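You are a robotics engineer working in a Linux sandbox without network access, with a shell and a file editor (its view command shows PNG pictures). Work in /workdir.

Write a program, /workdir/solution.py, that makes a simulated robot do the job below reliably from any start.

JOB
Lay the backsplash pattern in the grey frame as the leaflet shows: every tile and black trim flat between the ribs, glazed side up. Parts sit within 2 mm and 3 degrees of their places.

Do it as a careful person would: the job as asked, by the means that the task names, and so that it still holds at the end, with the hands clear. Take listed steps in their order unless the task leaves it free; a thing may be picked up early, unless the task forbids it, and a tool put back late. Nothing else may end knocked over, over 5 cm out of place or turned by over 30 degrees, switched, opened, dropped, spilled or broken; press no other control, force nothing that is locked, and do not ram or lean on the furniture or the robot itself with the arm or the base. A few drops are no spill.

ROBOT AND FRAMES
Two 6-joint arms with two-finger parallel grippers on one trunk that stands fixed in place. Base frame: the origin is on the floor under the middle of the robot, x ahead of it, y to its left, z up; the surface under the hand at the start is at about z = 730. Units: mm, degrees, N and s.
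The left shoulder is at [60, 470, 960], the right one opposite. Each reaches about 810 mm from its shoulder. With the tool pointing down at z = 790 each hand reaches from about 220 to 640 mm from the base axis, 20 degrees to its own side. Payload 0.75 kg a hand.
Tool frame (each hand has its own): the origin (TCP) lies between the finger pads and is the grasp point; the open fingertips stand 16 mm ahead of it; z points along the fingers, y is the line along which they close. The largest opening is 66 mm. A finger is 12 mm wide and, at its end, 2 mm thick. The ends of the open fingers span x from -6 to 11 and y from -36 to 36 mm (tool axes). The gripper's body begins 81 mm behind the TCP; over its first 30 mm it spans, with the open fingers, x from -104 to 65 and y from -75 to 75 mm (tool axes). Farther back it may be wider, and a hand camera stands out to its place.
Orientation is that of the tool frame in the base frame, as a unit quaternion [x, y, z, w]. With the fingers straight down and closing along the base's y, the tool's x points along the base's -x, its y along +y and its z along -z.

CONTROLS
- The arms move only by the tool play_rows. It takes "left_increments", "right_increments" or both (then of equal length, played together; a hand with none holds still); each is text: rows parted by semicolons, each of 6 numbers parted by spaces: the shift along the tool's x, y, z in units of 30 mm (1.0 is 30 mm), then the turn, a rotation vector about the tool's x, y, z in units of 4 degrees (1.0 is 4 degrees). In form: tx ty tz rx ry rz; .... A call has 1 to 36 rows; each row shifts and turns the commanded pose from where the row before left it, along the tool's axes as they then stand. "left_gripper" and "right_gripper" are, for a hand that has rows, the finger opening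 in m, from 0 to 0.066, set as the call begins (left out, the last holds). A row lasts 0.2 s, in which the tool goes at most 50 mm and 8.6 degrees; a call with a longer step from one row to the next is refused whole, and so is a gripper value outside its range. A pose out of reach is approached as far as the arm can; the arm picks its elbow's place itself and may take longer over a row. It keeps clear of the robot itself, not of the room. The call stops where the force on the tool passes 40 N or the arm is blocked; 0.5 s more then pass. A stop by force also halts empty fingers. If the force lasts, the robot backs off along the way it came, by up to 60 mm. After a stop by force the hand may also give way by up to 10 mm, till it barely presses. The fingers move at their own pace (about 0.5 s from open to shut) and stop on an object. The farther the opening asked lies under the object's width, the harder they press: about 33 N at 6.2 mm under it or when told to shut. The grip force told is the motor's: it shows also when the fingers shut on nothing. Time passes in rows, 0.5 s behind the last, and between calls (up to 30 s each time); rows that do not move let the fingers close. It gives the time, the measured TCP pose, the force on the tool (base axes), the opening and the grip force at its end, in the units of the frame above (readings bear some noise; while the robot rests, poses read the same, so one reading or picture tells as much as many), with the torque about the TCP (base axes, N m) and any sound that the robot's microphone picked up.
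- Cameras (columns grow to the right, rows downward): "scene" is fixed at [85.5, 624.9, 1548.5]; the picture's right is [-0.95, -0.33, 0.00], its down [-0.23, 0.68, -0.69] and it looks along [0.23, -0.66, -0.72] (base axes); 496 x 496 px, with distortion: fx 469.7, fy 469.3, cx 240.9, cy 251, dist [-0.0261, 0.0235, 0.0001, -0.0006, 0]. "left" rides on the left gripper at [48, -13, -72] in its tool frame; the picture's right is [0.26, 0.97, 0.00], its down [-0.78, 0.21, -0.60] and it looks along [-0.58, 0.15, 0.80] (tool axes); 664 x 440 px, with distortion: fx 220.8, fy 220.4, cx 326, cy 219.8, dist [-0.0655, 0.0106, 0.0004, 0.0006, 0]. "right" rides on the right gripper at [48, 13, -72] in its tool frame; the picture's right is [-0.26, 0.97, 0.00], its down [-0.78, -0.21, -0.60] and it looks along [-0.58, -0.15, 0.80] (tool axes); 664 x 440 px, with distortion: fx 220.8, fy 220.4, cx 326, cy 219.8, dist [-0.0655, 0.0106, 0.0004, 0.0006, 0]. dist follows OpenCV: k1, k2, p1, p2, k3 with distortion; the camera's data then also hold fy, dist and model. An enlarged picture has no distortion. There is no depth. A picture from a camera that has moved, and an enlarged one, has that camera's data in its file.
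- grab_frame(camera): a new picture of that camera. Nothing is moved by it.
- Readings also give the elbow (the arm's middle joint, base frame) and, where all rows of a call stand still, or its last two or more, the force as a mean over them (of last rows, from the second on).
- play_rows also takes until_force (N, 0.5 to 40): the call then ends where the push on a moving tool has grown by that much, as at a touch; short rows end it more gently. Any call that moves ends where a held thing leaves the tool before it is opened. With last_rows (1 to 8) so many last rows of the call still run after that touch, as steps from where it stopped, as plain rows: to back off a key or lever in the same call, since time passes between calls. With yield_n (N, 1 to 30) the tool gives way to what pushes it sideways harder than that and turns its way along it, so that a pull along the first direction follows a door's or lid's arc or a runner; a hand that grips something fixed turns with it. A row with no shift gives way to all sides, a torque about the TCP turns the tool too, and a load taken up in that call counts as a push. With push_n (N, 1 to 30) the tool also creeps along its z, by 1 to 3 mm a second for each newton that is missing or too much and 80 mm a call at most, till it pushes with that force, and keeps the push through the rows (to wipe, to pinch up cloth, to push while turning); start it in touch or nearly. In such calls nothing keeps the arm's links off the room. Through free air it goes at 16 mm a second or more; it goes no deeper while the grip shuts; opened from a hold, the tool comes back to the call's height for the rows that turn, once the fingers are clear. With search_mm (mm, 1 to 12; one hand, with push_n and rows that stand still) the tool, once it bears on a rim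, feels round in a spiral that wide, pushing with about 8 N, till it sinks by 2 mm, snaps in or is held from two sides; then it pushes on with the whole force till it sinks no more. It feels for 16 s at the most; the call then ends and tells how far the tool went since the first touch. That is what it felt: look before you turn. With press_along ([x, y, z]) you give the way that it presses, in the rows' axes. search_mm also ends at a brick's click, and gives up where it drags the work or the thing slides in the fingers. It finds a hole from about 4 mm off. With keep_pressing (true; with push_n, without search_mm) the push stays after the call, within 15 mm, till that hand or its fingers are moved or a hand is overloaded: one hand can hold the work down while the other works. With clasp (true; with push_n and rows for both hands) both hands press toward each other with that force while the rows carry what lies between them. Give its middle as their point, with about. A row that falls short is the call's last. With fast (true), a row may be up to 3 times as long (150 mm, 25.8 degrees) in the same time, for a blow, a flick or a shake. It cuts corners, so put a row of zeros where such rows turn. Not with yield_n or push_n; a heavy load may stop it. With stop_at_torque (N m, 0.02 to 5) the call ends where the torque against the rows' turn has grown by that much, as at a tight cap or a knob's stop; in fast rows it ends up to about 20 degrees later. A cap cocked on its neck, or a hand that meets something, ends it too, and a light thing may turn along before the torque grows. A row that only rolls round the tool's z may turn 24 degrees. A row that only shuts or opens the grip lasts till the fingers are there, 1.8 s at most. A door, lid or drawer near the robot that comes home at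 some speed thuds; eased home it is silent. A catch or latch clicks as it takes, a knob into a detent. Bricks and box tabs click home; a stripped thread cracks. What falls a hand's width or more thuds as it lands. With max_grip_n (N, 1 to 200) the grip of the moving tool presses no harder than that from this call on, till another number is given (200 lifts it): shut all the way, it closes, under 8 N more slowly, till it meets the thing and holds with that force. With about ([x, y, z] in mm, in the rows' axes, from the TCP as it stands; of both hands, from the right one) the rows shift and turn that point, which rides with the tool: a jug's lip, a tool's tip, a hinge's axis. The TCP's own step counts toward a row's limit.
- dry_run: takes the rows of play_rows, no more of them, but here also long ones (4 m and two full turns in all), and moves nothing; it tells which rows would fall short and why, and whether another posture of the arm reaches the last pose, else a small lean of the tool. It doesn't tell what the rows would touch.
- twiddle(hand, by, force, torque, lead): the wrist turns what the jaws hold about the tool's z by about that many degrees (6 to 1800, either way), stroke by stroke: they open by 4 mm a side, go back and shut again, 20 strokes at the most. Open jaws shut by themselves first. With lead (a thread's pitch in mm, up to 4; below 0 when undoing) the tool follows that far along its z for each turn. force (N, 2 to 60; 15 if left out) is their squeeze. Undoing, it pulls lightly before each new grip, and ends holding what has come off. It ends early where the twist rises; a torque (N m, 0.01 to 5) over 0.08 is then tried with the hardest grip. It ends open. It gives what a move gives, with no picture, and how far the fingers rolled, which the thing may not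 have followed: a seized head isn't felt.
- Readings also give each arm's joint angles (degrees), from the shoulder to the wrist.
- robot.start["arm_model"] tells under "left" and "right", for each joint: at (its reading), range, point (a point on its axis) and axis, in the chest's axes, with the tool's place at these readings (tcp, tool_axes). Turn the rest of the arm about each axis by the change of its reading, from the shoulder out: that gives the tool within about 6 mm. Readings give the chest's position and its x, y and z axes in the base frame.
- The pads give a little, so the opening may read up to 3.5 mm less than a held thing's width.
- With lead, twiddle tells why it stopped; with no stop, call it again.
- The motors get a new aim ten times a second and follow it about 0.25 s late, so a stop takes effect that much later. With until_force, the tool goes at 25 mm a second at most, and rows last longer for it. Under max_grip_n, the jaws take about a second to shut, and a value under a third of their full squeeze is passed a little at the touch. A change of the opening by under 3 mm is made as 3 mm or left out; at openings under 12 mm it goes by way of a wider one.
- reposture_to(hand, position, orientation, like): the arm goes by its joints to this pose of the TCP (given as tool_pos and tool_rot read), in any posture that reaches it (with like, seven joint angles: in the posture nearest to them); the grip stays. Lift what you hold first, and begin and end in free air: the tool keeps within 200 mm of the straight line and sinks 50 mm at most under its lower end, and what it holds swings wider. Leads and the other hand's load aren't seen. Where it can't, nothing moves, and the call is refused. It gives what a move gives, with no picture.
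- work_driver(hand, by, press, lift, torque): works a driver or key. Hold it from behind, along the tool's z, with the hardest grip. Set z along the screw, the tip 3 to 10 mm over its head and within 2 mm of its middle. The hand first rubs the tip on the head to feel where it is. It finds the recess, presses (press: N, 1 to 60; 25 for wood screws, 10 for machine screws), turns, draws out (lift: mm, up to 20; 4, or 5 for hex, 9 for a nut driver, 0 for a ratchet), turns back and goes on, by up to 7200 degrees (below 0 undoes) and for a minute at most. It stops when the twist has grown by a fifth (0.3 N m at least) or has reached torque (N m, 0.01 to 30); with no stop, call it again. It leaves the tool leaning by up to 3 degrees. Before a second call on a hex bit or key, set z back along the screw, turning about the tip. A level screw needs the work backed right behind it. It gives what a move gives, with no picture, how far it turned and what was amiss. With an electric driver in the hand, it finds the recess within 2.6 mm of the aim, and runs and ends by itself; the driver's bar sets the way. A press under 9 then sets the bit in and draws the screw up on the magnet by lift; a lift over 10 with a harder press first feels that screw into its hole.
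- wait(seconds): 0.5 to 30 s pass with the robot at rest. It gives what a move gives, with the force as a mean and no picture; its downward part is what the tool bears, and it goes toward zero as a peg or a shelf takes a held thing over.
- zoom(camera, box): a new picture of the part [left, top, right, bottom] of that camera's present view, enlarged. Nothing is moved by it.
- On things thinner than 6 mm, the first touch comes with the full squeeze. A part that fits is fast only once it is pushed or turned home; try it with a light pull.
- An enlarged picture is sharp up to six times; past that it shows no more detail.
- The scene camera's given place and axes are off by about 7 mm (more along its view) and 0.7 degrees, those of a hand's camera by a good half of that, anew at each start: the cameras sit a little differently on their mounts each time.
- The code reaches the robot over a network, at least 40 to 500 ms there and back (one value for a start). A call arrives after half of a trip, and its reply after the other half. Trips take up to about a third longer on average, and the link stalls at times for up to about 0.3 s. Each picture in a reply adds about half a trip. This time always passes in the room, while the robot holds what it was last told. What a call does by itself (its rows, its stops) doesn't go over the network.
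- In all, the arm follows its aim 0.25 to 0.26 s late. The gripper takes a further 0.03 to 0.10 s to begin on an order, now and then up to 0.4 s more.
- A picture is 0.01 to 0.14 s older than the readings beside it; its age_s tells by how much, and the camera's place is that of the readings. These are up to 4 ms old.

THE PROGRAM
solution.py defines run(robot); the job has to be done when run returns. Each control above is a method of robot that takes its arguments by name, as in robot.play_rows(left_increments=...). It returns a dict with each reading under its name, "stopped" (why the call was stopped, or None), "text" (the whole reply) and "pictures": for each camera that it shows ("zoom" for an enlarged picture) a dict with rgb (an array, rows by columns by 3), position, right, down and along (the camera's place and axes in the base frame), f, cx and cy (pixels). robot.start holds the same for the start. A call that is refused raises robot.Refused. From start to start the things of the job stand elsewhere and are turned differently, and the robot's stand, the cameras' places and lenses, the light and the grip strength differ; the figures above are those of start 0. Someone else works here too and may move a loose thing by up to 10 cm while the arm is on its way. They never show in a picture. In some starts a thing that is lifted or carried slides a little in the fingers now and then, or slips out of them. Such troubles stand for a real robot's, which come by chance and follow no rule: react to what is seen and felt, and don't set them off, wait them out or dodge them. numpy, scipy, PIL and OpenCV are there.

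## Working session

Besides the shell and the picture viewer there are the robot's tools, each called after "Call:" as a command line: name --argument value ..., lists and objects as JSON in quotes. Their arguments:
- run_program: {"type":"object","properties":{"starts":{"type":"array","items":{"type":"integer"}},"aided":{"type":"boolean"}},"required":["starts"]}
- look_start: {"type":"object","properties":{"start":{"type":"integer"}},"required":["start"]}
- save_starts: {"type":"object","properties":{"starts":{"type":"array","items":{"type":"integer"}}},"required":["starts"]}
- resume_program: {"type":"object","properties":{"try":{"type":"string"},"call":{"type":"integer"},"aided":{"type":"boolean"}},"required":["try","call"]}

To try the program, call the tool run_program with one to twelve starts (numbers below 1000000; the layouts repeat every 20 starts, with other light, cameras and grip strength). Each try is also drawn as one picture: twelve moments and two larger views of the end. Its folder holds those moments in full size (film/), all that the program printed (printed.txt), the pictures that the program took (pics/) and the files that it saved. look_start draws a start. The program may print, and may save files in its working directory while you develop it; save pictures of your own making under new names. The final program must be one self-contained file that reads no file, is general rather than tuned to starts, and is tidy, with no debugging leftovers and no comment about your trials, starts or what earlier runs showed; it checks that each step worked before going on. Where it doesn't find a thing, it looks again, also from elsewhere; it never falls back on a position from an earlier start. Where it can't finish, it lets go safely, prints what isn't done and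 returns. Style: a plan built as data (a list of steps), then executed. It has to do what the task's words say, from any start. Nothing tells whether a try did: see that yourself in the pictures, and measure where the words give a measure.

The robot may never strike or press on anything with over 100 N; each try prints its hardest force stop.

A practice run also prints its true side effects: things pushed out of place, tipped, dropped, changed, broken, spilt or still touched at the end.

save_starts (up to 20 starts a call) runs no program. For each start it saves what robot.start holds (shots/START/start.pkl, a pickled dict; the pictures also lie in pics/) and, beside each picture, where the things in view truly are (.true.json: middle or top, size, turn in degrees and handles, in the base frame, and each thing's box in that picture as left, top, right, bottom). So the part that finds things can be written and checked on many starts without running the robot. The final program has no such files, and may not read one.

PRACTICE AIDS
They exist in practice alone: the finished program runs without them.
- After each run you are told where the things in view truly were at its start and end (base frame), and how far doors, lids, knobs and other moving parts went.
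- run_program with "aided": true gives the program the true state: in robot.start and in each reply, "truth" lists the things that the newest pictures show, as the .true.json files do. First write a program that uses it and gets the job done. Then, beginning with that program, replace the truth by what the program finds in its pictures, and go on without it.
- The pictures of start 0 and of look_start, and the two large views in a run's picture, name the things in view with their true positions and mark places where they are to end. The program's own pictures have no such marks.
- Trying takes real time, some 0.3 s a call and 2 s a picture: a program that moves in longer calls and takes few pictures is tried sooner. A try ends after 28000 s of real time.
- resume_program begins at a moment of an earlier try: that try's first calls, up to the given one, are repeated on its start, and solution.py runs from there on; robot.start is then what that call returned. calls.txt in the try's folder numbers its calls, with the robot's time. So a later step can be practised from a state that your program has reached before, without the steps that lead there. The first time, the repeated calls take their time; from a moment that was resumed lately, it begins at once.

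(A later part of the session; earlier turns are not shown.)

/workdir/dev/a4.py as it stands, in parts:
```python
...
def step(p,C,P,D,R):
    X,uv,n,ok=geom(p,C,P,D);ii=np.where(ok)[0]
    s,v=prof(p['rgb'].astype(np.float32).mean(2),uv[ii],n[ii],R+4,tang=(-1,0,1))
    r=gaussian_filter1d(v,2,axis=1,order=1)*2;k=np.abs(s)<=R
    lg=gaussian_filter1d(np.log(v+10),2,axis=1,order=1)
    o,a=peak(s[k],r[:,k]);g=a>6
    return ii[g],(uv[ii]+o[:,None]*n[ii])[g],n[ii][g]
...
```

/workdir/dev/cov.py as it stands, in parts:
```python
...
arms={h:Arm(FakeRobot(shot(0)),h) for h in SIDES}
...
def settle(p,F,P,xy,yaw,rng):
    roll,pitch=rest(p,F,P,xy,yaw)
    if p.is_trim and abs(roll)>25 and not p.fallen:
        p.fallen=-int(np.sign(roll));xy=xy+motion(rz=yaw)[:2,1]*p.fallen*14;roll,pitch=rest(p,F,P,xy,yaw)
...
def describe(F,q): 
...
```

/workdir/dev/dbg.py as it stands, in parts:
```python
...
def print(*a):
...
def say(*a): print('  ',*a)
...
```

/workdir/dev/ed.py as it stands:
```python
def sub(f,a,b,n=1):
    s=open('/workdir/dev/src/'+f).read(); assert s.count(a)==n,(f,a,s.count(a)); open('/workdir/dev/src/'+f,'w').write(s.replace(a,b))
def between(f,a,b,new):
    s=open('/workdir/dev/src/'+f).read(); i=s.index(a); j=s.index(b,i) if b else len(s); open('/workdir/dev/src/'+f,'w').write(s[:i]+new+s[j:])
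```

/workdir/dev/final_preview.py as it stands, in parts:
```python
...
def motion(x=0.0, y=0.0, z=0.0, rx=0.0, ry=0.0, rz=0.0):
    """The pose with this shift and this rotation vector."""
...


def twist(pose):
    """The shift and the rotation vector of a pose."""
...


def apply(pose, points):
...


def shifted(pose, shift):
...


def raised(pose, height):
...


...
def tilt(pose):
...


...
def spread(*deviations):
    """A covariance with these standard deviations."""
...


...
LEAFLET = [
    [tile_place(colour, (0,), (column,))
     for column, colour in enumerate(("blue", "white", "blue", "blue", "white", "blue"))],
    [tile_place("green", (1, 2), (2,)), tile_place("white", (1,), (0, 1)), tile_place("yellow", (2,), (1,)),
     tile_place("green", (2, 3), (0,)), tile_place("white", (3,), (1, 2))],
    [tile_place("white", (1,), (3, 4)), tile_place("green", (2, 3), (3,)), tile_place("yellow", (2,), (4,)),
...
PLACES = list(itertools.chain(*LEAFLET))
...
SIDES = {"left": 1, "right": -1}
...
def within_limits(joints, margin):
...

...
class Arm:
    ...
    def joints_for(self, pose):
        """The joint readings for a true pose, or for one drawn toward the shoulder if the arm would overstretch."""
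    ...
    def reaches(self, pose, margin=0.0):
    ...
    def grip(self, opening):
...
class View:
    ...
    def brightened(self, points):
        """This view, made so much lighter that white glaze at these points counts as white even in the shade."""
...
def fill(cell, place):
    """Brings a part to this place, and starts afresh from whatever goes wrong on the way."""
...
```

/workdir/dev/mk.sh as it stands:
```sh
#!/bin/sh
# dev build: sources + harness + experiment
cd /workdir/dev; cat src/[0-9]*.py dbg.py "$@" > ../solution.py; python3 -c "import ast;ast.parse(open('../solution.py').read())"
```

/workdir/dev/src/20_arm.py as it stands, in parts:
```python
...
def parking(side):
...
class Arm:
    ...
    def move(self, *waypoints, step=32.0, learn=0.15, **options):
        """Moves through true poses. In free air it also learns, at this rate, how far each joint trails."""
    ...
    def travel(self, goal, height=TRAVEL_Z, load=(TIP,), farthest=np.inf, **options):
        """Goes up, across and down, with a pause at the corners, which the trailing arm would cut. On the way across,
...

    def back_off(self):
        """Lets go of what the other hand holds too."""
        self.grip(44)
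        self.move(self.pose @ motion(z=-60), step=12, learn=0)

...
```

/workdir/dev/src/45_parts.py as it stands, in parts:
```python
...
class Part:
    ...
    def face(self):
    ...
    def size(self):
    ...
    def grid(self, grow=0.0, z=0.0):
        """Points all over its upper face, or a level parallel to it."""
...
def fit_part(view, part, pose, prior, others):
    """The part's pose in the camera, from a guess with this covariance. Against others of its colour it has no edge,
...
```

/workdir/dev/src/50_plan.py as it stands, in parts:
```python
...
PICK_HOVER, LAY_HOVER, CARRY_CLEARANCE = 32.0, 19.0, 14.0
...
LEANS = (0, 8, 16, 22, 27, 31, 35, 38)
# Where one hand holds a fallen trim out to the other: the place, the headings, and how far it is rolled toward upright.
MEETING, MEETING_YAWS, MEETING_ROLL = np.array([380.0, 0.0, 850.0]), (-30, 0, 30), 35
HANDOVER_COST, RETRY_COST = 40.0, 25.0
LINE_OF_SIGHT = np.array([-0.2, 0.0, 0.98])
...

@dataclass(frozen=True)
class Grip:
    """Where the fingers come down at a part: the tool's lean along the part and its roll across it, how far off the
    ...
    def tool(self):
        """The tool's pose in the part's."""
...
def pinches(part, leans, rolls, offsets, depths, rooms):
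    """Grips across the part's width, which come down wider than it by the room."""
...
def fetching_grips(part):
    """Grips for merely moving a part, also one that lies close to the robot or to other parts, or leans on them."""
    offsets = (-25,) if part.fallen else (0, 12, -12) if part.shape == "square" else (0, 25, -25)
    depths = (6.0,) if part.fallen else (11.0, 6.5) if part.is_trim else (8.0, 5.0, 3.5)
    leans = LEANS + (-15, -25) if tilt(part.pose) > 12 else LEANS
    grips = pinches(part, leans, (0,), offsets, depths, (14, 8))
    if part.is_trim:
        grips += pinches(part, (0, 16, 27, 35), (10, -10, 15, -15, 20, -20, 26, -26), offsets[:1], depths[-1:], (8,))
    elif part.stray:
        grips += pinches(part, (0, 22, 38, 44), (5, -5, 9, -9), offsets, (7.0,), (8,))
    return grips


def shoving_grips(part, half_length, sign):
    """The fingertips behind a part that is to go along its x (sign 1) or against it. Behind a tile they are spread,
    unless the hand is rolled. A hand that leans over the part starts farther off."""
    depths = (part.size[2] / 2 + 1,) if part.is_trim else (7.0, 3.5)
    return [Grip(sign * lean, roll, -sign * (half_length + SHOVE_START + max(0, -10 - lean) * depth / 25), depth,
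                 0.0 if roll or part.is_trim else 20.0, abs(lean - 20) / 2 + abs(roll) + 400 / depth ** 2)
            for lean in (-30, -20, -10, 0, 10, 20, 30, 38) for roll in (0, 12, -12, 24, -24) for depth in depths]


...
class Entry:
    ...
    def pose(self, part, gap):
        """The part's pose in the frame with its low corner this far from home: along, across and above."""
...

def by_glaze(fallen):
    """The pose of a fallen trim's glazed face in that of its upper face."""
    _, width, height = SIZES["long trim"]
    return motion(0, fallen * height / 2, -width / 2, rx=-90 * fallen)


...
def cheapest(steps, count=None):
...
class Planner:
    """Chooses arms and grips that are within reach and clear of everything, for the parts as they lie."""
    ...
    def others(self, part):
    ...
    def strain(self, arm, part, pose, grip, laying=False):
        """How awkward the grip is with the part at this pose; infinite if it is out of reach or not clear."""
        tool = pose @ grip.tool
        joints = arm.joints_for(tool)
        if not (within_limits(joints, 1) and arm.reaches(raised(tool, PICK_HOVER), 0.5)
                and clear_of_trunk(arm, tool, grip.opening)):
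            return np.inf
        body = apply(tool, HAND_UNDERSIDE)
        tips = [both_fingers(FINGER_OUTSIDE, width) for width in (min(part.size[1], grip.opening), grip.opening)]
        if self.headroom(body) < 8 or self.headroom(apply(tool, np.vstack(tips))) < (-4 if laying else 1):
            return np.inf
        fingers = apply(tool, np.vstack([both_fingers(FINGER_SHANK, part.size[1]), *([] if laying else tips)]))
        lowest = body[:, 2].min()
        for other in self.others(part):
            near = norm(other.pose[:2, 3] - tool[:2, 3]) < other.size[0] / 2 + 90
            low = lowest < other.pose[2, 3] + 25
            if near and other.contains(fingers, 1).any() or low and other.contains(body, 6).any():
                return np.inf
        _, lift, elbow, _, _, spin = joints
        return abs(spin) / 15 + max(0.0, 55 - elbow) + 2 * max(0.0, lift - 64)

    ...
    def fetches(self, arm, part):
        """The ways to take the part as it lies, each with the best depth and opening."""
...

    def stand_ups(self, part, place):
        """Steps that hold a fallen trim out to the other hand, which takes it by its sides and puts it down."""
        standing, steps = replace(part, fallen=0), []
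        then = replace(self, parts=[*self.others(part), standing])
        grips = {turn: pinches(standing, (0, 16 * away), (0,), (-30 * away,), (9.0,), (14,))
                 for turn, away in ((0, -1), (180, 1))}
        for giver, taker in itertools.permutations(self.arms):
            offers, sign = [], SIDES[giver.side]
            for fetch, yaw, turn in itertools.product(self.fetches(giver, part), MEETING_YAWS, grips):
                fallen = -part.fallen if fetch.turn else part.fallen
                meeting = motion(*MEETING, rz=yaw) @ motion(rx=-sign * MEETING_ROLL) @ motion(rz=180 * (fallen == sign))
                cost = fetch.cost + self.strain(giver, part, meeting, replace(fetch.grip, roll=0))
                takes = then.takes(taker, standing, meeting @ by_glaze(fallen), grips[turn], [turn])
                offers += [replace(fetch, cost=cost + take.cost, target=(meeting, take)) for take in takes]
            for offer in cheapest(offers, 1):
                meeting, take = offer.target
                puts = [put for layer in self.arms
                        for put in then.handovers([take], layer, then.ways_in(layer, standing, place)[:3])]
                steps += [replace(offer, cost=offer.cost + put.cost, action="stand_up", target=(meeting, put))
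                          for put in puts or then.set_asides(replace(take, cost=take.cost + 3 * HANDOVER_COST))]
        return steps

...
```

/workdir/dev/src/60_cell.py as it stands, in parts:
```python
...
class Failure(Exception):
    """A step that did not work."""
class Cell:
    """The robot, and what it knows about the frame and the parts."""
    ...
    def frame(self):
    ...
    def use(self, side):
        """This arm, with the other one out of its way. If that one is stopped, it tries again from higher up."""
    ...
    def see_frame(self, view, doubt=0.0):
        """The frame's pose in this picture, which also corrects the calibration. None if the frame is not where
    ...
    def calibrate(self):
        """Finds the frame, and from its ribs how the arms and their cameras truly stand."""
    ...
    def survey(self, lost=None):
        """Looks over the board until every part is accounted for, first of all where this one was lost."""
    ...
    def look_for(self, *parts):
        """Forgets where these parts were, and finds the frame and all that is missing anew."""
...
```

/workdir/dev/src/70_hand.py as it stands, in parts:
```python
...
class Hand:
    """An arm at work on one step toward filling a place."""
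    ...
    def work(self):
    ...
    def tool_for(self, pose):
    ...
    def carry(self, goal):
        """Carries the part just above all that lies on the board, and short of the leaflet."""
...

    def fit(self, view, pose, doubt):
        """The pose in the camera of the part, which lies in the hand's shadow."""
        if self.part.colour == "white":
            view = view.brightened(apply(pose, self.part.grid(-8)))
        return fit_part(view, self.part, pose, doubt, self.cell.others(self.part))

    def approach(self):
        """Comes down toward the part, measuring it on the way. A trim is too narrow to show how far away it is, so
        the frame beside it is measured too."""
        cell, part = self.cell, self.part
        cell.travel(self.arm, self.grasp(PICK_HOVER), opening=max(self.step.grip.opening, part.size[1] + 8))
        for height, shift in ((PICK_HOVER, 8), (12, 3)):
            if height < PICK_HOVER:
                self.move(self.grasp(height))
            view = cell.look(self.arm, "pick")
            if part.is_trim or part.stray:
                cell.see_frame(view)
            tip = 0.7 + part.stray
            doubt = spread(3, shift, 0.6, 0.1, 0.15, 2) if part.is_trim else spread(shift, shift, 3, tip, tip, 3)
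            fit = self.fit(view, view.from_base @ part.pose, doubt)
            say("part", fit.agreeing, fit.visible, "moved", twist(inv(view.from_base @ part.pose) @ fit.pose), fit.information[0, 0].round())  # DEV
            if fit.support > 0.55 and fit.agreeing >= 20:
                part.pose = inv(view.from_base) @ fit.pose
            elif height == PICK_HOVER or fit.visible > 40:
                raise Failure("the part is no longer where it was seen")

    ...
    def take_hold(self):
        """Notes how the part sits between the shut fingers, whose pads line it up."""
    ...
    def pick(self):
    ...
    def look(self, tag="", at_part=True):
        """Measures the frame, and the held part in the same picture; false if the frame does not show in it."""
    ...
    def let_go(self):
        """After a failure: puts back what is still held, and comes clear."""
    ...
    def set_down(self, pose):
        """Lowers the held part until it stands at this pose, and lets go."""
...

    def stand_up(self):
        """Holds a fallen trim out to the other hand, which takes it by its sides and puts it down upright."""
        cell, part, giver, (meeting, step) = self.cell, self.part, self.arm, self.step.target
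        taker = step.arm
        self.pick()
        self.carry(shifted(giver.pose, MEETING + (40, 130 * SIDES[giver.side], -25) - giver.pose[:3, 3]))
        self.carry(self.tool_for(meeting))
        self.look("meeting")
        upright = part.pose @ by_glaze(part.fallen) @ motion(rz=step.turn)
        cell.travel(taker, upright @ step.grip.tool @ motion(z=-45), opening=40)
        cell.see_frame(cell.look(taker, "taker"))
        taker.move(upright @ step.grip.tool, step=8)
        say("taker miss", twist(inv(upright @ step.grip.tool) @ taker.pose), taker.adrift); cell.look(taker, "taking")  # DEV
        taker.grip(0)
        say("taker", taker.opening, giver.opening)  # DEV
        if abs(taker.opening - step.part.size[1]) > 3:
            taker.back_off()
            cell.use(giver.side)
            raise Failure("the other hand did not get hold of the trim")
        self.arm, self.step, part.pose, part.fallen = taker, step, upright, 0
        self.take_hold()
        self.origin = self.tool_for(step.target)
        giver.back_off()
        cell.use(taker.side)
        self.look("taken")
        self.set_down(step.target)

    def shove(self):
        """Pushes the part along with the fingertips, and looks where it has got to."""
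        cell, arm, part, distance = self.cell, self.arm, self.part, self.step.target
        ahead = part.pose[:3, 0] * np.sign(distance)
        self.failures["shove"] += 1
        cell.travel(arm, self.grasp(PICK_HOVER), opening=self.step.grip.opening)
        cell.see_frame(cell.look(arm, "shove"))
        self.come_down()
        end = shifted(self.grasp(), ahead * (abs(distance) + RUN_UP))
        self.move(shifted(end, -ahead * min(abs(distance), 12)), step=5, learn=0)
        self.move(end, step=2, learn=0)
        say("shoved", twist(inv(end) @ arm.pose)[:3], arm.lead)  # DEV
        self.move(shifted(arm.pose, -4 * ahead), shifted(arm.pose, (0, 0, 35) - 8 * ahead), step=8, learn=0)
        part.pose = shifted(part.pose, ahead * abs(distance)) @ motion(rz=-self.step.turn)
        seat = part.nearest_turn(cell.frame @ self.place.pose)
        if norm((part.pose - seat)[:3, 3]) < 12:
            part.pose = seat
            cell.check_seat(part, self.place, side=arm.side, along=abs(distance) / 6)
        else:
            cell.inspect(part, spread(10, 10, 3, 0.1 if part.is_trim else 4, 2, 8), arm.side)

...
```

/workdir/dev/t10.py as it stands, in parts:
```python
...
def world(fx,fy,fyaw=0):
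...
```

View /workdir/v/a.png

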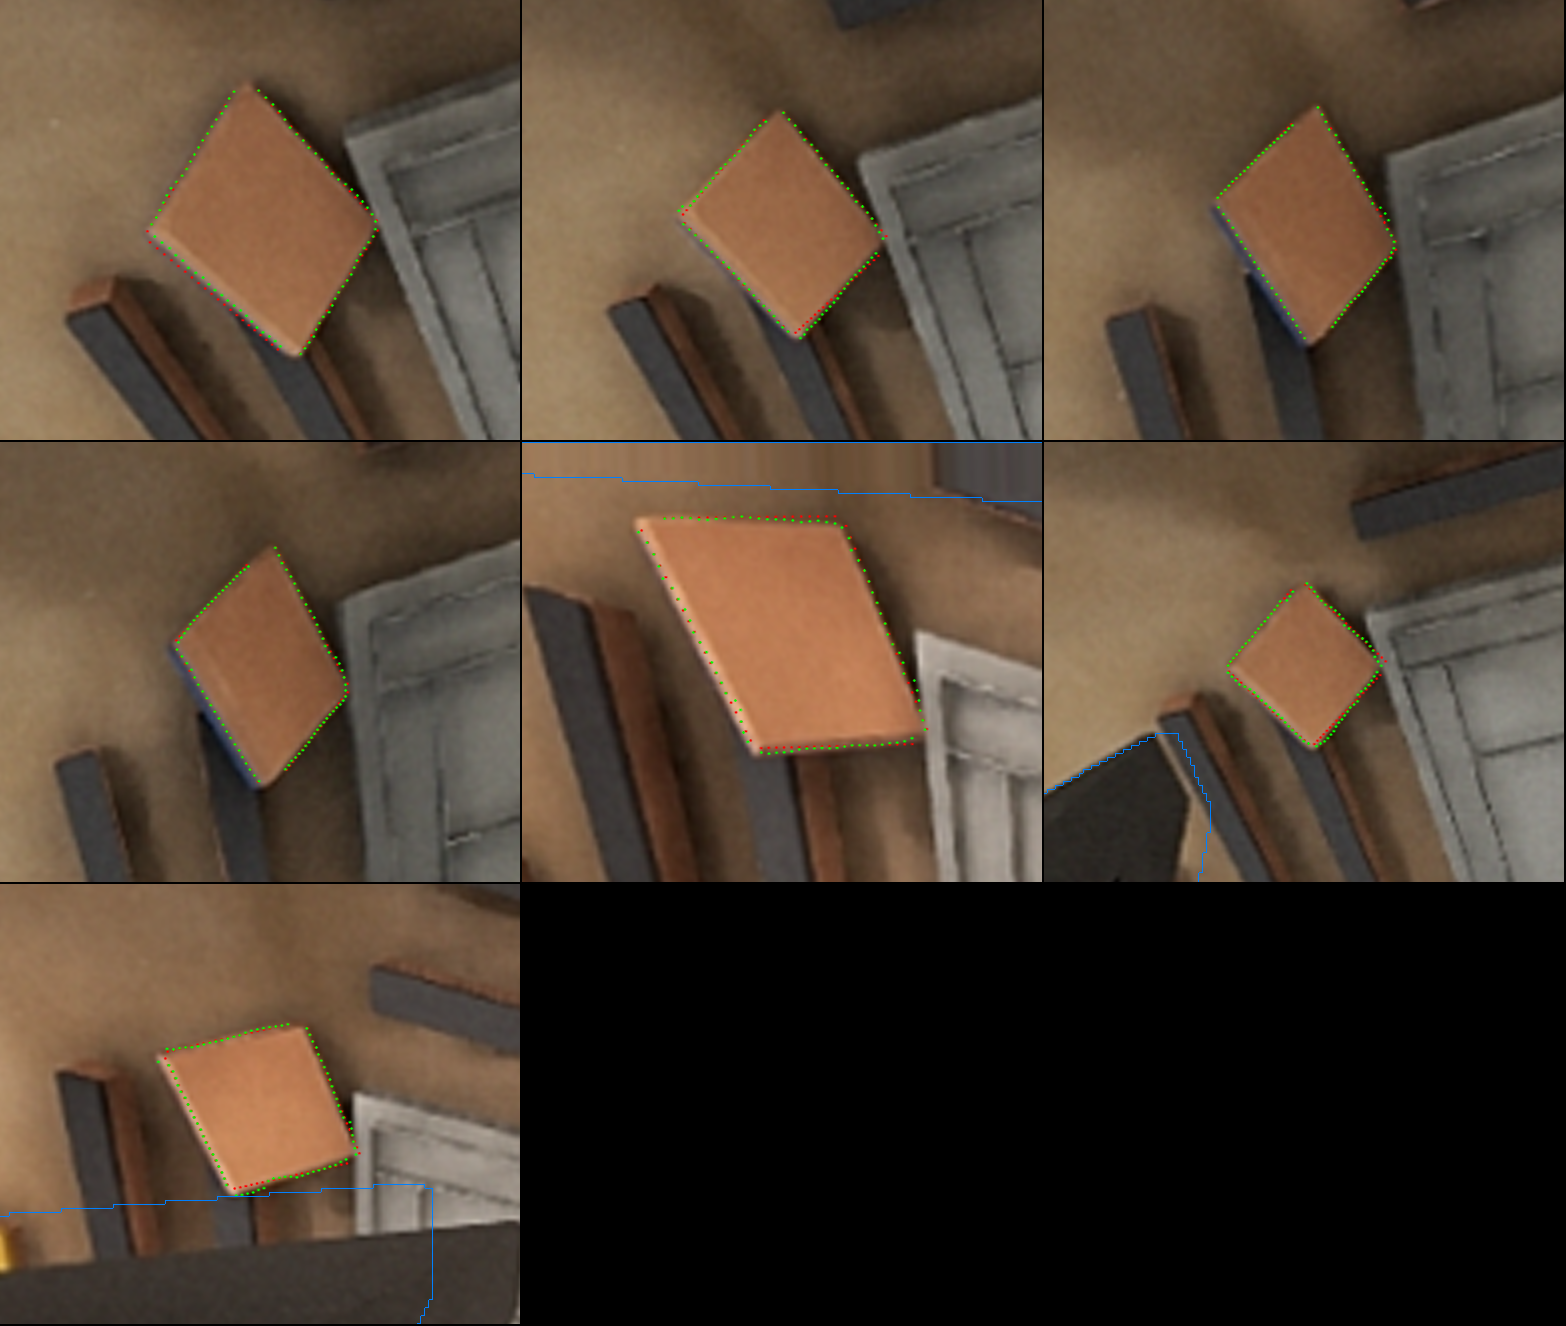

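```bash
cd /workdir/dev; cat t12.py; python3 - <<'E'
from ed import *
P='50_plan.py'
between(P,'''# Where one hand holds a fallen trim out''','HANDOVER_COST, RETRY_COST','''# Where one hand holds a fallen part out to the other, and at which headings.
MEETING, MEETING_YAWS = np.array([380.0, 0.0, 850.0]), (-30, 0, 30)
''')
sub(P,'''    offsets = (-25,) if part.fallen else (0, 12, -12) if part.shape == "square" else (0, 25, -25)
    depths = (6.0,) if part.fallen else (11.0, 6.5) if part.is_trim else (8.0, 5.0, 3.5)
''','''    aside = 12 if part.shape == "square" else 25
    offsets = (-aside,) if part.fallen else (0, aside, -aside)
    depths = (8.0, 5.0, 3.5) if not part.is_trim else (6.0,) if part.fallen else (11.0, 6.5)
''')
sub(P,'''def shoving_grips(''','''def taking_grips(part, sign):
    """Grips for taking a part from the other hand, whose fingers are toward its x (sign -1) or away from it."""
    if part.is_trim:
        return pinches(part, (0, -16 * sign), (0,), (30 * sign,), (9.0,), (26,))
    return pinches(part, (20, 35, -20, -35), (0,), (12 * sign,), (7.5,), (21,))


def shoving_grips(''')
between(P,'def by_glaze(fallen):','@dataclass\nclass Step','''def by_glaze(part):
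    """The pose of a fallen part's glazed face in that of its upper face."""
    _, width, height = part.size
    if part.is_trim:
        return motion(0, part.fallen * width / 2, -height / 2, rx=-90 * part.fallen)
    return motion(z=-height, rx=180)


def meetings(part, side):
    """Poses in which this hand may hold a fallen part out to the other: rolled so that the glaze faces it."""
    sign = SIDES[side]
    if part.is_trim:
        turns = [motion(rx=-35 * sign) @ motion(rz=180 * (part.fallen == sign))]
    else:
        turns = [motion(z=60, rx=-roll * sign) @ motion(rz=spin) for roll in (60, 75, 90, 105) for spin in (90, -90)]
    return [motion(*MEETING, rz=yaw) @ turn for yaw in MEETING_YAWS for turn in turns]


''')
sub(P,'''        if not (within_limits(joints, 1) and arm.reaches(raised(tool, PICK_HOVER), 0.5)
''','''        if not (tool[2, 2] < -0.2 and within_limits(joints, 1) and arm.reaches(raised(tool, PICK_HOVER), 0.5)
''')
between(P,'''    def stand_ups(self, part, place):''','''            for offer in cheapest(offers, 1):''','''    def stand_ups(self, part, place):
        """Steps that hold a fallen part out to the other hand, which takes it by its sides and puts it down."""
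        standing, steps = replace(part, fallen=0), []
        then = replace(self, parts=[*self.others(part), standing])
        grips = {0: taking_grips(standing, 1), 180: taking_grips(standing, -1)}
        for giver, taker in itertools.permutations(self.arms):
            offers = []
            for fetch in self.fetches(giver, part)[:12]:
                held = replace(part, fallen=-part.fallen if fetch.turn == 180 else part.fallen)
                for meeting, turn in itertools.product(meetings(held, giver.side), grips):
                    cost = fetch.cost + self.strain(giver, part, meeting, replace(fetch.grip, roll=0))
                    takes = then.takes(taker, standing, meeting @ by_glaze(held), grips[turn], [turn])
                    offers += [replace(fetch, cost=cost + take.cost, target=(meeting, take)) for take in takes]
''')
E
cat > q112.py <<'E'
from cov import *
rng=np.random.default_rng(0)
for fx,fy in ((455,90),(405,-60),(555,40)):
    F,P=world(fx,fy,0)
    for i in range(len(P)):
        if P[i].is_trim or i%3: continue
        Q=deepcopy(P);q=Q[i];q.fallen=1;q.stray=True
        if i%2: settle(q,F,Q,F[:2,3]+rng.uniform(-1,1,2)*(80,130),rng.uniform(0,360),rng)
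        place=next(p for p in PLACES if p.kind==q.kind);t=time.time()
        s=Planner(list(arms.values()),F,motion(*F[:3,3]),Q,Counter()).steps([q],place)
        if not s: print(describe(F,q),'NONE');continue
        s=s[0];m,put=s.target;gt=m@s.grip.tool;tt=m@by_glaze(q)@motion(rz=put.turn)@put.grip.tool
        print(describe(F,q),f'{time.time()-t:.1f}s',s.arm.side,s.grip.lean,s.grip.depth,'| tilt',round(tilt(gt)),round(tilt(tt)),'cam up',gt[2,0]>0,tt[2,0]>0,'take',put.grip.lean,put.grip.offset,s.arm.joints_for(gt).round(),put.arm.joints_for(tt).round(),round(s.cost))
E
python3 q112.py
```

```text
from t10 import *
def order(F): return sorted(LEAFLET[0],key=lambda p:abs((F@p.pose)[1,3]))+PLACES[6:]
if __name__=='__main__':
  arms={h:Arm(FakeRobot(shot(0)),h) for h in SIDES}
  for fx,fy,*fa in eval(sys.argv[1]):
    F,P=world(fx,fy,*fa);print('==',fx,fy);T=time.time()
    for place in order(F)[:int(sys.argv[2])]:
        t=time.time();out=play(arms,F,P,place);print(f'{place.name[-15:]:10s} {time.time()-t:4.1f}s',out)
long f1 at [-168.  239.    0.] yaw 0 normal [0. 0.] 1.8s left 0 8.0 | tilt 75 70 cam up True True take 35 12 [ -41.   30.  103. -108.   51.  -46.] [ 39.  31. 105. 105.  49.  45.] 109
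long f1 at [ 22. -60.  17.] yaw 15 normal [-0.  0.] 3.3s left 16 8.0 | tilt 74 70 cam up True True take 20 12 [ -40.   29.  104. -106.   50.  -47.] [ 39.  31. 106. 105.  49.  45.] 102
long f1 at [-50. 405.   0.] yaw 0 normal [0. 0.] 1.1s left 0 8.0 | tilt 75 70 cam up True True take 35 12 [ -41.   30.  103. -108.   51.  -46.] [ 39.  31. 105. 105.  49.  45.] 106
square f1 at [-77.  81.  17.] yaw -31 normal [ 0. -0.] 3.9s left 0 8.0 | tilt 75 70 cam up True True take 35 12 [ -40.   31.  104. -109.   51.  -44.] [ 39.  31. 105. 105.  49.  45.] 102
square f1 at [-170. -405.    0.] yaw 0 normal [0. 0.] 2.5s right 0 8.0 | tilt 75 70 cam up True True take 35 12 [ 40.  31. 104. 109.  51.  44.] [ -39.   31.  105. -105.   49.  -45.] 104
square f1 at [17. 60. 17.] yaw -164 normal [-0.  0.] 2.3s left 0 8.0 | tilt 75 70 cam up True True take 35 12 [ -40.   31.  104. -109.   51.  -44.] [ 39.  31. 105. 105.  49.  45.] 104
long f1 at [-168.  239.    0.] yaw 0 normal [0. 0.] 2.0s left 0 8.0 | tilt 75 70 cam up True True take 35 12 [ -41.   30.  103. -108.   51.  -46.] [ 39.  31. 105. 105.  49.  45.] 112
long f1 at [70. 82. 17.] yaw 1 normal [-0. -0.] 4.1s left 16 8.0 | tilt 74 70 cam up True True take 20 12 [ -40.   29.  104. -106.   50.  -47.] [ 39.  31. 106. 105.  49.  45.] 96
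long f1 at [-50. 405.   0.] yaw 0 normal [0. 0.] 2.1s left 0 8.0 | tilt 75 70 cam up True True take 35 12 [ -41.   30.  103. -108.   51.  -46.] [ 39.  31. 105. 105.  49.  45.] 114
square f1 at [  57. -121.   17.] yaw -97 normal [0. 0.] 2.3s right 0 8.0 | tilt 75 70 cam up True True take 35 12 [ 40.  31. 104. 109.  51.  44.] [ -39.   31.  105. -105.   49.  -45.] 105
square f1 at [-170. -405.    0.] yaw 0 normal [0. 0.] 1.7s right 0 8.0 | tilt 75 70 cam up True True take 35 12 [ 40.  31. 104. 109.  51.  44.] [ -39.   31.  105. -105.   49.  -45.] 103
square f1 at [-52.  94.  17.] yaw -165 normal [-0. -0.] 5.0s right 16 8.0 | tilt 74 70 cam up True True take 20 12 [ 40.  30. 104. 108.  51.  45.] [ -39.   31.  106. -105.   49.  -45.] 98
long f1 at [-168.  239.    0.] yaw 0 normal [0. 0.] 1.8s left 0 8.0 | tilt 75 70 cam up True True take 35 12 [ -41.   30.  103. -108.   51.  -46.] [ 39.  31. 105. 105.  49.  45.] 141
long f1 at [-32. -20.  17.] yaw 10 normal [-0. -0.] 3.3s right 31 8.0 | tilt 59 70 cam up True True take 20 12 [42. 25. 98. 79. 40. 74.] [ -39.   31.  106. -105.   49.  -45.] 139
long f1 at [-50. 405.   0.] yaw 0 normal [0. 0.] 1.4s left 0 8.0 | tilt 75 70 cam up True True take 35 12 [ -41.   30.  103. -108.   51.  -46.] [ 39.  31. 105. 105.  49.  45.] 136
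square f1 at [-62.  44.  16.] yaw -127 normal [-7.  0.] 3.6s right 31 5.0 | tilt 59 70 cam up True True take 20 12 [ 42.  26. 100.  82.  40.  71.] [ -39.   31.  106. -105.   49.  -45.] 134
square f1 at [-170. -405.    0.] yaw 0 normal [0. 0.] 2.1s right 0 8.0 | tilt 75 70 cam up True True take 35 12 [ 40.  31. 104. 109.  51.  44.] [ -39.   31.  105. -105.   49.  -45.] 120
square f1 at [ 20. -30.  15.] yaw -1 normal [ 7. -0.] 1.3s left 44 7.0 | tilt 61 55 cam up True True take 20 12 [-42.  24. 103. -90.  37. -66.] [ 41.  26. 101.  78.  39.  72.] 214
```

```bash
cd /workdir/dev; python3 - <<'E'
from ed import *
P='50_plan.py'
sub(P,"pinches(part, (20, 35, -20, -35), (0,), (12 * sign,), (7.5,), (21,))","pinches(part, (20 * sign, 35 * sign), (0,), (12 * sign,), (7.5,), (21,))")
sub(P,"[motion(z=60, rx=-roll * sign) @ motion(rz=spin) for roll in (60, 75, 90, 105) for spin in (90, -90)]","[motion(z=60, rx=-roll * sign) @ motion(rz=90 * sign) for roll in (60, 75, 90, 105)]")
sub(P,"self.fetches(giver, part)[:12]","self.fetches(giver, part)")
H='70_hand.py'
between(H,'    def fit(self, view, pose, doubt):','    def approach(self):','''    def fit(self, view, pose, doubt, **otherwise):
        """The pose in the camera of the part, which lies in the hand's shadow."""
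        part = replace(self.part, **otherwise)
        if part.face == "white":
            view = view.brightened(apply(pose, part.grid(-8)))
        return fit_part(view, part, pose, doubt, self.cell.others(self.part))

''')
between(H,'    def stand_up(self):','    def shove(self):','''    def stand_up(self):
        """Holds a fallen part out to the other hand, which takes it by its sides and puts it down glaze up."""
        cell, part, giver, (meeting, step) = self.cell, self.part, self.arm, self.step.target
        taker = step.arm
        self.pick()
        self.carry(shifted(giver.pose, MEETING + (40, 130 * SIDES[giver.side], -25) - giver.pose[:3, 3]))
        self.carry(self.tool_for(meeting))
        self.look("meeting")
        upright = part.pose @ by_glaze(part) @ motion(rz=step.turn)
        cell.travel(taker, upright @ step.grip.tool @ motion(z=-45), opening=step.grip.opening)
        view = cell.look(taker, "taker")
        cell.see_frame(view)
        if not part.is_trim:
            fit = self.fit(view, view.from_base @ upright, spread(5, 5, 4, 2, 2, 2), fallen=step.part.fallen)
            say("offered", fit.agreeing, fit.visible, twist(inv(view.from_base @ upright) @ fit.pose))  # DEV
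            upright = inv(view.from_base) @ fit.pose if fit.support > 0.7 else upright
        taker.move(upright @ step.grip.tool, step=8)
        say("taker miss", twist(inv(upright @ step.grip.tool) @ taker.pose), taker.adrift); cell.look(taker, "taking")  # DEV
        taker.grip(0)
        say("taker", taker.opening, giver.opening)  # DEV
        if abs(taker.opening - step.part.size[1]) > 3:
            taker.back_off(step.grip.opening)
            cell.use(giver.side)
            raise Failure("the other hand did not get hold of the part")
        giver.back_off(part.size[1] + 24)
        self.arm, self.step, part.pose, part.fallen = taker, step, upright, step.part.fallen
        self.take_hold()
        self.origin = self.tool_for(step.target)
        cell.use(taker.side)
        self.look("taken")
        self.set_down(step.target)

''')
sub('20_arm.py','''    def back_off(self):
        """Lets go of what the other hand holds too."""
        self.grip(44)''','''    def back_off(self, opening):
        """Lets go of what the other hand holds too."""
        self.grip(opening)''')
E
cat > e50.py <<'E'

def main(robot):
    cell=Cell(robot);cell.calibrate();cell.survey()
    rng=np.random.default_rng(int(robot.start['pictures']['left']['rgb'].sum()))
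    places=sorted(LEAFLET[0],key=lambda place:abs((cell.frame@place.pose)[1,3]))+PLACES[6:16]
    chosen=[places[k] for k in (0,1,6,7,8)]
    for place in chosen:
        loose=[p for p in cell.parts if p.kind==place.kind and not p.place];part=loose[rng.integers(len(loose))]
        part.fallen=1
        steps=Planner(list(cell.arms.values()),cell.frame,cell.board,cell.parts,Counter()).steps([part],place);part.fallen=0
        print('FLIP',place.name,len(steps),'call',robot.n)
        if steps:
            steps[0].target[1].part.fallen=1;hand=Hand(cell,steps[0],place,Counter())
            try: hand.work()
            except Failure as f: print('flip failed',f);hand.let_go()
            print('put at',twist(part.pose));cell.look_for(part)
            print([(x['centre'],x['tilt']) for x in next(l[2]['truth'] for l in robot.log[::-1] if l[2].get('truth')) if x['tilt']>5])
        try: fill(cell,place)
        except Failure as f: print('Could not',f)
    for arm in cell.arms.values(): arm.travel(parking(arm.side))
E
./mk.sh e50.py
```

```text
(no output)
```

Call:
run_program --starts '[2091,2094]' --aided true

```text
start 2091: the program ran to its end; ended at 880 s after 488 calls; force stops 0; side effects: none; picture: runs/044_start2091/film.png
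truly, at the start (base frame, mm): setting frame middle [455.0, 90.0, 750.0], turned -90.0 degrees; long tile middle [405.0, 329.0, 748.0], turned 3.0 degrees; long tile middle [405.0, 495.0, 748.0], turned -2.0 degrees; long tile middle [523.0, 412.0, 748.0], turned 0.0 degrees; long tile middle [287.0, 329.0, 748.0], turned 2.0 degrees; square tile middle [457.0, -254.0, 748.0], turned -6.0 degrees; long tile middle [405.0, 412.0, 748.0], turned 3.0 degrees; long tile middle [523.0, 329.0, 748.0], turned -2.0 degrees; long tile middle [287.0, 412.0, 748.0], turned 0.0 degrees; long tile middle [536.0, 508.0, 748.0], turned 153.0 degrees; square tile middle [365.0, -315.0, 748.0], turned -93.0 degrees; square tile middle [285.0, -235.0, 748.0], turned -87.0 degrees; square tile middle [445.0, -315.0, 748.0], turned -92.0 degrees; square tile middle [535.0, -249.0, 748.0], turned -6.0 degrees; square tile middle [285.0, -315.0, 748.0], turned -88.0 degrees; square tile middle [525.0, -315.0, 748.0], turned -93.0 degrees
truly, at the end (base frame, mm): setting frame middle [455.0, 90.0, 750.0], turned -90.0 degrees; long tile middle [405.0, 329.0, 748.0], turned 3.0 degrees; long tile middle [405.0, 495.0, 748.0], turned -2.0 degrees; long tile middle [523.0, 412.0, 748.0], turned 0.0 degrees; long tile middle [479.0, 186.0, 760.0], turned -90.0 degrees; square tile middle [457.0, -254.0, 748.0], turned -6.0 degrees; long tile middle [405.0, 412.0, 748.0], turned 3.0 degrees; long tile middle [523.0, 329.0, 748.0], turned -2.0 degrees; long tile middle [455.0, 114.0, 760.0], turned 0.0 degrees; long tile middle [536.0, 508.0, 748.0], turned 153.0 degrees; square tile middle [431.0, 162.0, 760.0], turned 0.0 degrees; square tile middle [285.0, -235.0, 748.0], turned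 -87.0 degrees; square tile middle [445.0, -315.0, 748.0], turned -92.0 degrees; square tile middle [527.0, -30.0, 760.0], turned 0.0 degrees; square tile middle [285.0, -315.0, 748.0], turned -88.0 degrees; square tile middle [527.0, 18.0, 760.0], turned 0.0 degrees
calls 488 s 1053

start 2094: the program ran to its end; ended at 985 s after 475 calls; force stops 0; side effects: none; picture: runs/044_start2094/film.png
truly, at the start (base frame, mm): setting frame middle [505.0, 40.0, 750.0], turned -90.0 degrees; long tile middle [455.0, 279.0, 748.0], turned 3.0 degrees; long tile middle [455.0, 445.0, 748.0], turned -2.0 degrees; long tile middle [573.0, 362.0, 748.0], turned 0.0 degrees; long tile middle [337.0, 279.0, 748.0], turned 2.0 degrees; square tile middle [495.0, -285.0, 748.0], turned -93.0 degrees; long tile middle [455.0, 362.0, 748.0], turned 3.0 degrees; long tile middle [573.0, 279.0, 748.0], turned -2.0 degrees; long tile middle [337.0, 362.0, 748.0], turned 0.0 degrees; long tile middle [573.0, 445.0, 748.0], turned 2.0 degrees; square tile middle [415.0, -365.0, 748.0], turned -93.0 degrees; square tile middle [335.0, -285.0, 748.0], turned -87.0 degrees; square tile middle [495.0, -365.0, 748.0], turned -92.0 degrees; square tile middle [575.0, -285.0, 748.0], turned -90.0 degrees; square tile middle [331.0, -378.0, 748.0], turned -144.0 degrees; square tile middle [575.0, -365.0, 748.0], turned -93.0 degrees
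truly, at the end (base frame, mm): setting frame middle [505.0, 40.0, 750.0], turned -90.0 degrees; long tile middle [455.0, 279.0, 748.0], turned 3.0 degrees; long tile middle [455.0, 445.0, 748.0], turned -2.0 degrees; long tile middle [573.0, 362.0, 748.0], turned 0.0 degrees; long tile middle [529.0, 136.0, 760.0], turned -90.0 degrees; square tile middle [495.0, -285.0, 748.0], turned -93.0 degrees; long tile middle [455.0, 362.0, 748.0], turned 3.0 degrees; long tile middle [573.0, 279.0, 748.0], turned -2.0 degrees; long tile middle [505.0, 64.0, 760.0], turned 0.0 degrees; long tile middle [573.0, 445.0, 748.0], turned 2.0 degrees; square tile middle [481.0, 112.0, 760.0], turned 0.0 degrees; square tile middle [335.0, -285.0, 748.0], turned -87.0 degrees; square tile middle [495.0, -365.0, 748.0], turned -92.0 degrees; square tile middle [575.0, -285.0, 748.0], turned -90.0 degrees; square tile middle [331.0, -378.0, 748.0], turned -144.0 degrees; square tile middle [577.0, -32.0, 760.0], turned -90.0 degrees
calls 475 s 1174
```

```bash
cd /workdir/dev; for s in 2091 2094; do echo == $s; sed -n '/FLIP/,$p' ../runs/044_start$s/dbg.txt | grep -v "  frame \|gap\|locate\|SEAT" | cut -c1-170 | grep "FLIP\|offered\|taker\|put at\|found\|STEP\|: \|^\[\|Could\|failed"; done
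```

```text
== 2091
FLIP white square tile at row 1, column 5 2 call 33
   offered 83 84 [-0.5  -0.53  0.95 -0.45  0.52  0.04]
   taker miss [-2.59  1.08 -1.02 -0.34 -0.5  -0.08] False
   taker 43.8 43.9
put at [493.06 137.05 770.53   0.     0.   -44.79]
      found white square 1 [490.39 138.33 768.76   0.33   1.36  45.1 ]
[([488.0, 139.0, 765.0], 180)]
   STEP white square tile at row 1, column 5 stand_up left 0/0/-12/8.0 call 67 
   offered 78 84 [-0.32 -0.11  1.64 -0.06  1.64  0.17]
   taker miss [ 0.    0.91  0.28 -0.15 -0.09 -0.24] False
   taker 43.9 43.9
   STEP white square tile at row 1, column 5 lay left 22/0/0/5.0 call 95 (array([-1,  1]), 10, 0, (3.5))
   [stopped] stopped in row 7 (left hand): the held thing left the tool; the commanded pose is now the measured one
white square tile at row 1, column 5: the left arm stopped on its way: stopped in row 7 (left hand): the held thing left the tool; the commanded pose is now the measured 
      found white square 0 [434.47  -3.91 768.64  -1.4   -1.   129.26]
   STEP white square tile at row 1, column 5 lay left 22/0/0/5.0 call 122 (array([-1,  1]), 10, 0, (3.5))
FLIP blue square tile at row 1, column 6 2 call 154
   offered 83 84 [-1.35 -0.12  0.55 -0.52  0.23  0.03]
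   taker miss [-1.17 -1.82 -0.29  0.34 -0.42 -0.21] False
   taker 43.8 43.9
put at [420.76  -6.36 769.02   0.     0.   -60.04]
      found blue square 1 [420.93  -4.18 768.89   0.01   1.17  29.79]
[([419.0, -4.0, 765.0], 180)]
   STEP blue square tile at row 1, column 6 stand_up left 16/0/-12/8.0 call 190 
   offered 84 84 [ 0.08 -0.84  0.85 -0.16  0.34 -0.08]
   taker miss [ 1.29  1.09 -0.35 -0.19  0.19  0.29] False
   taker 43.9 43.9
   STEP blue square tile at row 1, column 6 lay right 8/0/0/5.0 call 227 (array([-1, -1]), 17, 0, (3.5))
FLIP green long tile at row 2, column 3 2 call 257
   offered 129 132 [-1.35  0.36  0.25 -0.49  0.67 -0.24]
   taker miss [-1.7   3.05 -0.93 -0.2  -0.15  0.05] False
   taker 44.1 44.2
put at [384.97  17.27 768.59   0.     0.    59.93]
      found green long 1 [385.91  15.73 768.64   0.99   0.85  60.  ]
[([384.0, 17.0, 765.0], 180)]
   STEP green long tile at row 2, column 3 stand_up left 0/0/-25/8.0 call 297 
   offered 132 132 [ 0.39 -1.1   1.25 -0.56  1.4   0.12]
   taker miss [ 0.01 -0.41 -1.23  0.05 -0.51 -0.09] False
   taker 44.1 44.2
   STEP green long tile at row 2, column 3 lay left 0/0/0/5.0 call 332 (array([1, 1]), 10, 0, (3.5))
FLIP white long tile at row 2, column 1 1 call 355
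   [stopped] stopped in row 10 (left hand): the held thing left the tool; the commanded pose is now the measured one
flip failed the left arm stopped on its way: stopped in row 10 (left hand): the held thing left the tool; the commanded pose is now the measured one
put at [422.34 150.52 809.06  -0.49  -0.52   2.95]
      found white long 0 [359.38 221.73 768.56  -0.72   0.14 174.25]
[]
   STEP white long tile at row 2, column 1 lay left 0/0/0/5.0 call 376 (array([ 1, -1]), 10, -90, (3.5))
FLIP yellow square tile at row 3, column 2 2 call 400
   offered 84 84 [-1.6   0.31  0.8   0.15  0.73  0.18]
   taker miss [ 0.12 -0.28 -0.69 -0.07 -0.15  0.41] False
   taker 43.8 43.9
put at [480.82 185.37 776.03   0.     0.   -45.07]
      found yellow square 1 [480.51 186.38 775.64   1.35   0.98 134.88]
[([479.0, 187.0, 772.0], 180)]
   STEP yellow square tile at row 3, column 2 stand_up left 0/0/-12/8.0 call 435 
   offered 84 84 [-0.08 -0.56  1.12 -0.25  1.68 -0.05]
   taker miss [-4.43  0.91 -0.1  -0.46 -0.74  0.48] False
   taker 43.8 43.9
   STEP yellow square tile at row 3, column 2 lay left 0/0/0/5.0 call 463 (array([1, 1]), 13, 0, (3.5))
== 2094
FLIP blue square tile at row 1, column 4 2 call 33
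   offered 83 84 [-2.07  0.18 -2.32 -0.59  0.52  0.15]
   taker miss [-0.83 -0.81 -0.33 -0.17 -0.35  0.45] False
   taker 43.7 43.9
put at [484.24 109.7  769.68   0.     0.   -44.86]
      found blue square 1 [483.29 108.83 771.08   0.17   1.69  44.73]
[]
   STEP blue square tile at row 1, column 4 stand_up left 0/0/-12/8.0 call 91 
   offered 84 84 [-0.16 -1.48  0.27 -0.05  0.68  0.13]
   taker miss [-0.16  0.16  0.1   0.05 -0.14  0.16] False
   taker 43.9 43.9
   STEP blue square tile at row 1, column 4 lay left 31/0/0/5.0 call 119 (array([-1,  1]), 13, 0, (3.5))
FLIP white square tile at row 1, column 5 2 call 139
   offered 84 84 [-0.64 -0.21 -1.53 -0.2   0.29  0.36]
   taker miss [ 0.28 -1.93 -1.49  0.33 -0.09 -0.26] False
   taker 43.8 43.9
put at [459.13 -22.28 770.27   0.     0.   -45.17]
      found white square 1 [458.38 -22.82 770.25   1.37   0.65 134.68]
[([456.0, -20.0, 765.0], 180)]
   STEP white square tile at row 1, column 5 stand_up right 16/0/-12/8.0 call 175 
   offered 72 84 [ 0.24  0.19 -0.74  0.19  0.47 -0.59]
   taker miss [-2.71 -0.13 -0.89  0.44 -0.36 -0.22] False
   taker 43.9 44.0
   STEP white square tile at row 1, column 5 lay right 27/0/0/5.0 call 201 (array([-1, -1]), 13, 0, (3.5))
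FLIP green long tile at row 2, column 3 2 call 221
   [stopped] stopped in row 3 (left hand): the held thing left the tool; the commanded pose is now the measured one
flip failed the left arm stopped on its way: stopped in row 3 (left hand): the held thing left the tool; the commanded pose is now the measured one
put at [341.94 359.36 793.07   0.1   -0.47   0.15]
      found green long 0 [334.4  359.03 752.27   0.36  -0.02 179.58]
[]
   STEP green long tile at row 2, column 3 lay left 8/0/0/5.0 call 243 (array([-1,  1]), 10, 0, (3.5))
FLIP white long tile at row 2, column 1 1 call 265
   offered 129 132 [-0.39  0.4   0.49  0.53  0.7  -0.12]
   taker miss [ 0.51  0.77  0.31  0.14  0.03 -0.18] False
   taker 44.0 44.2
put at [435.18  13.64 770.31   0.     0.   104.84]
      found white long 1 [436.49  13.23 770.36   1.2    1.21 104.96]
[([434.0, 15.0, 765.0], 180)]
   STEP white long tile at row 2, column 1 stand_up right 16/0/-25/8.0 call 309 
   offered 118 132 [-0.18  1.01  0.25 -0.53  0.8  -0.13]
   taker miss [-0.6  -0.76 -0.58  0.05 -0.3  -0.03] False
   taker 44.2 44.2
   STEP white long tile at row 2, column 1 lay left 0/0/0/5.0 call 343 (array([ 1, -1]), 10, -90, (3.5))
FLIP yellow square tile at row 3, column 2 2 call 361
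   offered 84 84 [-0.14 -0.38 -1.63 -0.09  0.49  0.56]
   taker miss [ 0.38 -0.05 -0.2   0.11  0.03  0.31] False
   taker 43.8 43.9
put at [459.23 121.35 770.08   0.     0.   -60.17]
      found yellow square 1 [458.23 120.73 772.53  -1.22   3.01  28.69]
[([457.0, 123.0, 765.0], 180)]
   STEP yellow square tile at row 3, column 2 stand_up left 0/0/-12/8.0 call 426 
   offered 84 84 [-0.29 -1.31  0.43  0.33  1.1  -0.24]
   taker miss [ 0.7  -1.32 -0.17  0.29 -0.07 -0.27] False
   taker 43.9 43.9
   STEP yellow square tile at row 3, column 2 lay left 8/0/0/5.0 call 452 (array([1, 1]), 13, 0, (3.5))
```

```bash
cd /workdir/dev; f=../runs/044_start2094/dbg.txt; awk '/put at/{c++} c==1||c==5' $f | cut -c1-150 | awk '/put at/{p=1} /STEP/{if(p)print; p=0} p'; grep -A16 "STEP.*stand_up" $f | grep "part \|held\|grasp"
```

```text
put at [484.24 109.7  769.68   0.     0.   -44.86]
   frame left 594 699 moved [-0.58 -0.66  0.45  0.42 -0.2  -0.05]
   locate square [((1.76), 64, 84, 1)] [-0.73 -0.45  3.08 -0.82  2.77  0.76]
   locate square [((1.65), 58, 84, 1)] [ 2.56  0.94  0.72 -7.32 -3.32 21.62]
   locate square [((2.66), 84, 84, 1)] [-0.7  -0.5   3.69 -1.13  1.55 -0.53]
   frame left 317 381 moved [ 0.25  0.56 -0.64  0.07 -0.05 -0.03]
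   locate square [((2.0), 84, 84, 1)] [ 2.42 -0.07 -0.13  1.25 -0.5   0.39]
   frame left 447 531 moved [ 0.71  1.11  0.08  0.03  0.07 -0.08]
   locate square [((1.99), 80, 84, 1)] [ 0.17 -0.82 -1.42  0.65  0.43  0.08]
      found blue square 1 [483.29 108.83 771.08   0.17   1.69  44.73]
   survey missing {} 20
[]
   STEP blue square tile at row 1, column 4 stand_up left 0/0/-12/8.0 call 91 
put at [459.23 121.35 770.08   0.     0.   -60.17]
   frame left 826 901 moved [ 0.12 -0.95  0.66  0.22 -0.23  0.04]
   locate square [((2.55), 84, 84, 1)] [ 0.96  1.89  0.77 -0.61  0.18 -1.07]
   frame left 405 462 moved [ 0.09  0.86 -0.66  0.05 -0.17  0.01]
   locate square [((2.05), 84, 84, 1)] [ 0.68  1.04  3.01 -1.1   2.46 -0.22]
   frame left 595 681 moved [-1.78  1.18 -0.16  0.05  0.14  0.07]
   locate square [((1.72), 59, 84, 1)] [-0.02 -0.84  0.22  1.29  0.56 -0.02]
      found yellow square 1 [458.23 120.73 772.53  -1.22   3.01  28.69]
   survey missing {} 20
[([457.0, 123.0, 765.0], 180)]
   STEP yellow square tile at row 3, column 2 stand_up left 0/0/-12/8.0 call 426 
   part 84 84 moved [ 0.09 -0.01  1.45  2.08  1.97  0.24] 193.0
   part 84 84 moved [ 0.2  -0.02 -0.86 -0.19 -0.71 -0.01] 253.0
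   grasp miss [ 0.14  0.49  1.09 -0.19  0.22  0.27]
   held 67 67 moved [-0.21 -0.47 -1.07 -0.32 -0.53  0.7 ] 43.9
   held 67 67 moved [ 0.27 -0.   -0.13  0.15  0.71  0.04] 43.9
   held 62 62 moved [-0.9  -0.17 -1.13 -0.09  0.27  0.11] 43.9
   held 62 62 moved [-0.2   0.02  0.1   0.03  0.04  0.05] 43.9
   part 84 84 moved [-0.46  0.74  1.42 -1.24  1.67 -0.1 ] 170.0
   part 84 84 moved [ 0.23 -0.1  -0.43 -0.35 -0.53 -0.31] 187.0
   grasp miss [-0.16 -1.88 -0.02  0.17  0.24  0.27]
   held 67 67 moved [ 1.38  1.04  0.19  0.11 -0.29  1.05] 44.0
   held 65 67 moved [ 0.02 -0.09 -0.08 -0.04 -0.03 -0.01] 44.0
   held 45 66 moved [ 0.13 -0.14  0.34  0.13 -0.24 -0.22] 43.9
   held 62 66 moved [-0.17  0.06  0.19  0.11  0.22 -0.03] 43.9
   part 132 132 moved [-1.26  0.63  1.12 -1.3   1.86 -0.32] 195.0
   part 132 132 moved [ 0.14  0.01 -0.28 -0.19 -0.38 -0.02] 222.0
   grasp miss [-0.32  0.99 -0.47 -0.3   0.18 -0.1 ]
   held 112 113 moved [ 1.36 -0.01  0.28 -0.08 -0.36 -1.07] 44.2
   held 105 113 moved [-0.1  -0.06  0.03 -0.09  0.13  0.17] 44.2
   held 70 99 moved [ 0.16 -0.1  -0.34 -0.02 -0.1  -0.13] 44.2
   held 96 98 moved [ 0.03 -0.05 -0.07 -0.09 -0.16 -0.1 ] 44.2
   part 82 84 moved [-0.79  0.19  0.16  1.95  2.37  0.4 ] 186.0
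   part 84 84 moved [ 0.4   0.07 -0.56  0.48  0.14  0.08] 240.0
   grasp miss [0.79 1.92 0.34 0.17 0.19 0.18]
   held 58 64 moved [-0.45 -0.88 -0.82  0.43 -0.26 -0.49] 43.9
   held 64 64 moved [ 0.24  0.04 -0.19  0.21  0.94 -0.03] 43.9
   held 60 60 moved [-1.12 -0.05 -1.16  0.11  0.32 -0.04] 43.9
   held 61 61 moved [-0.19 -0.    0.05  0.06  0.18  0.03] 43.8
```

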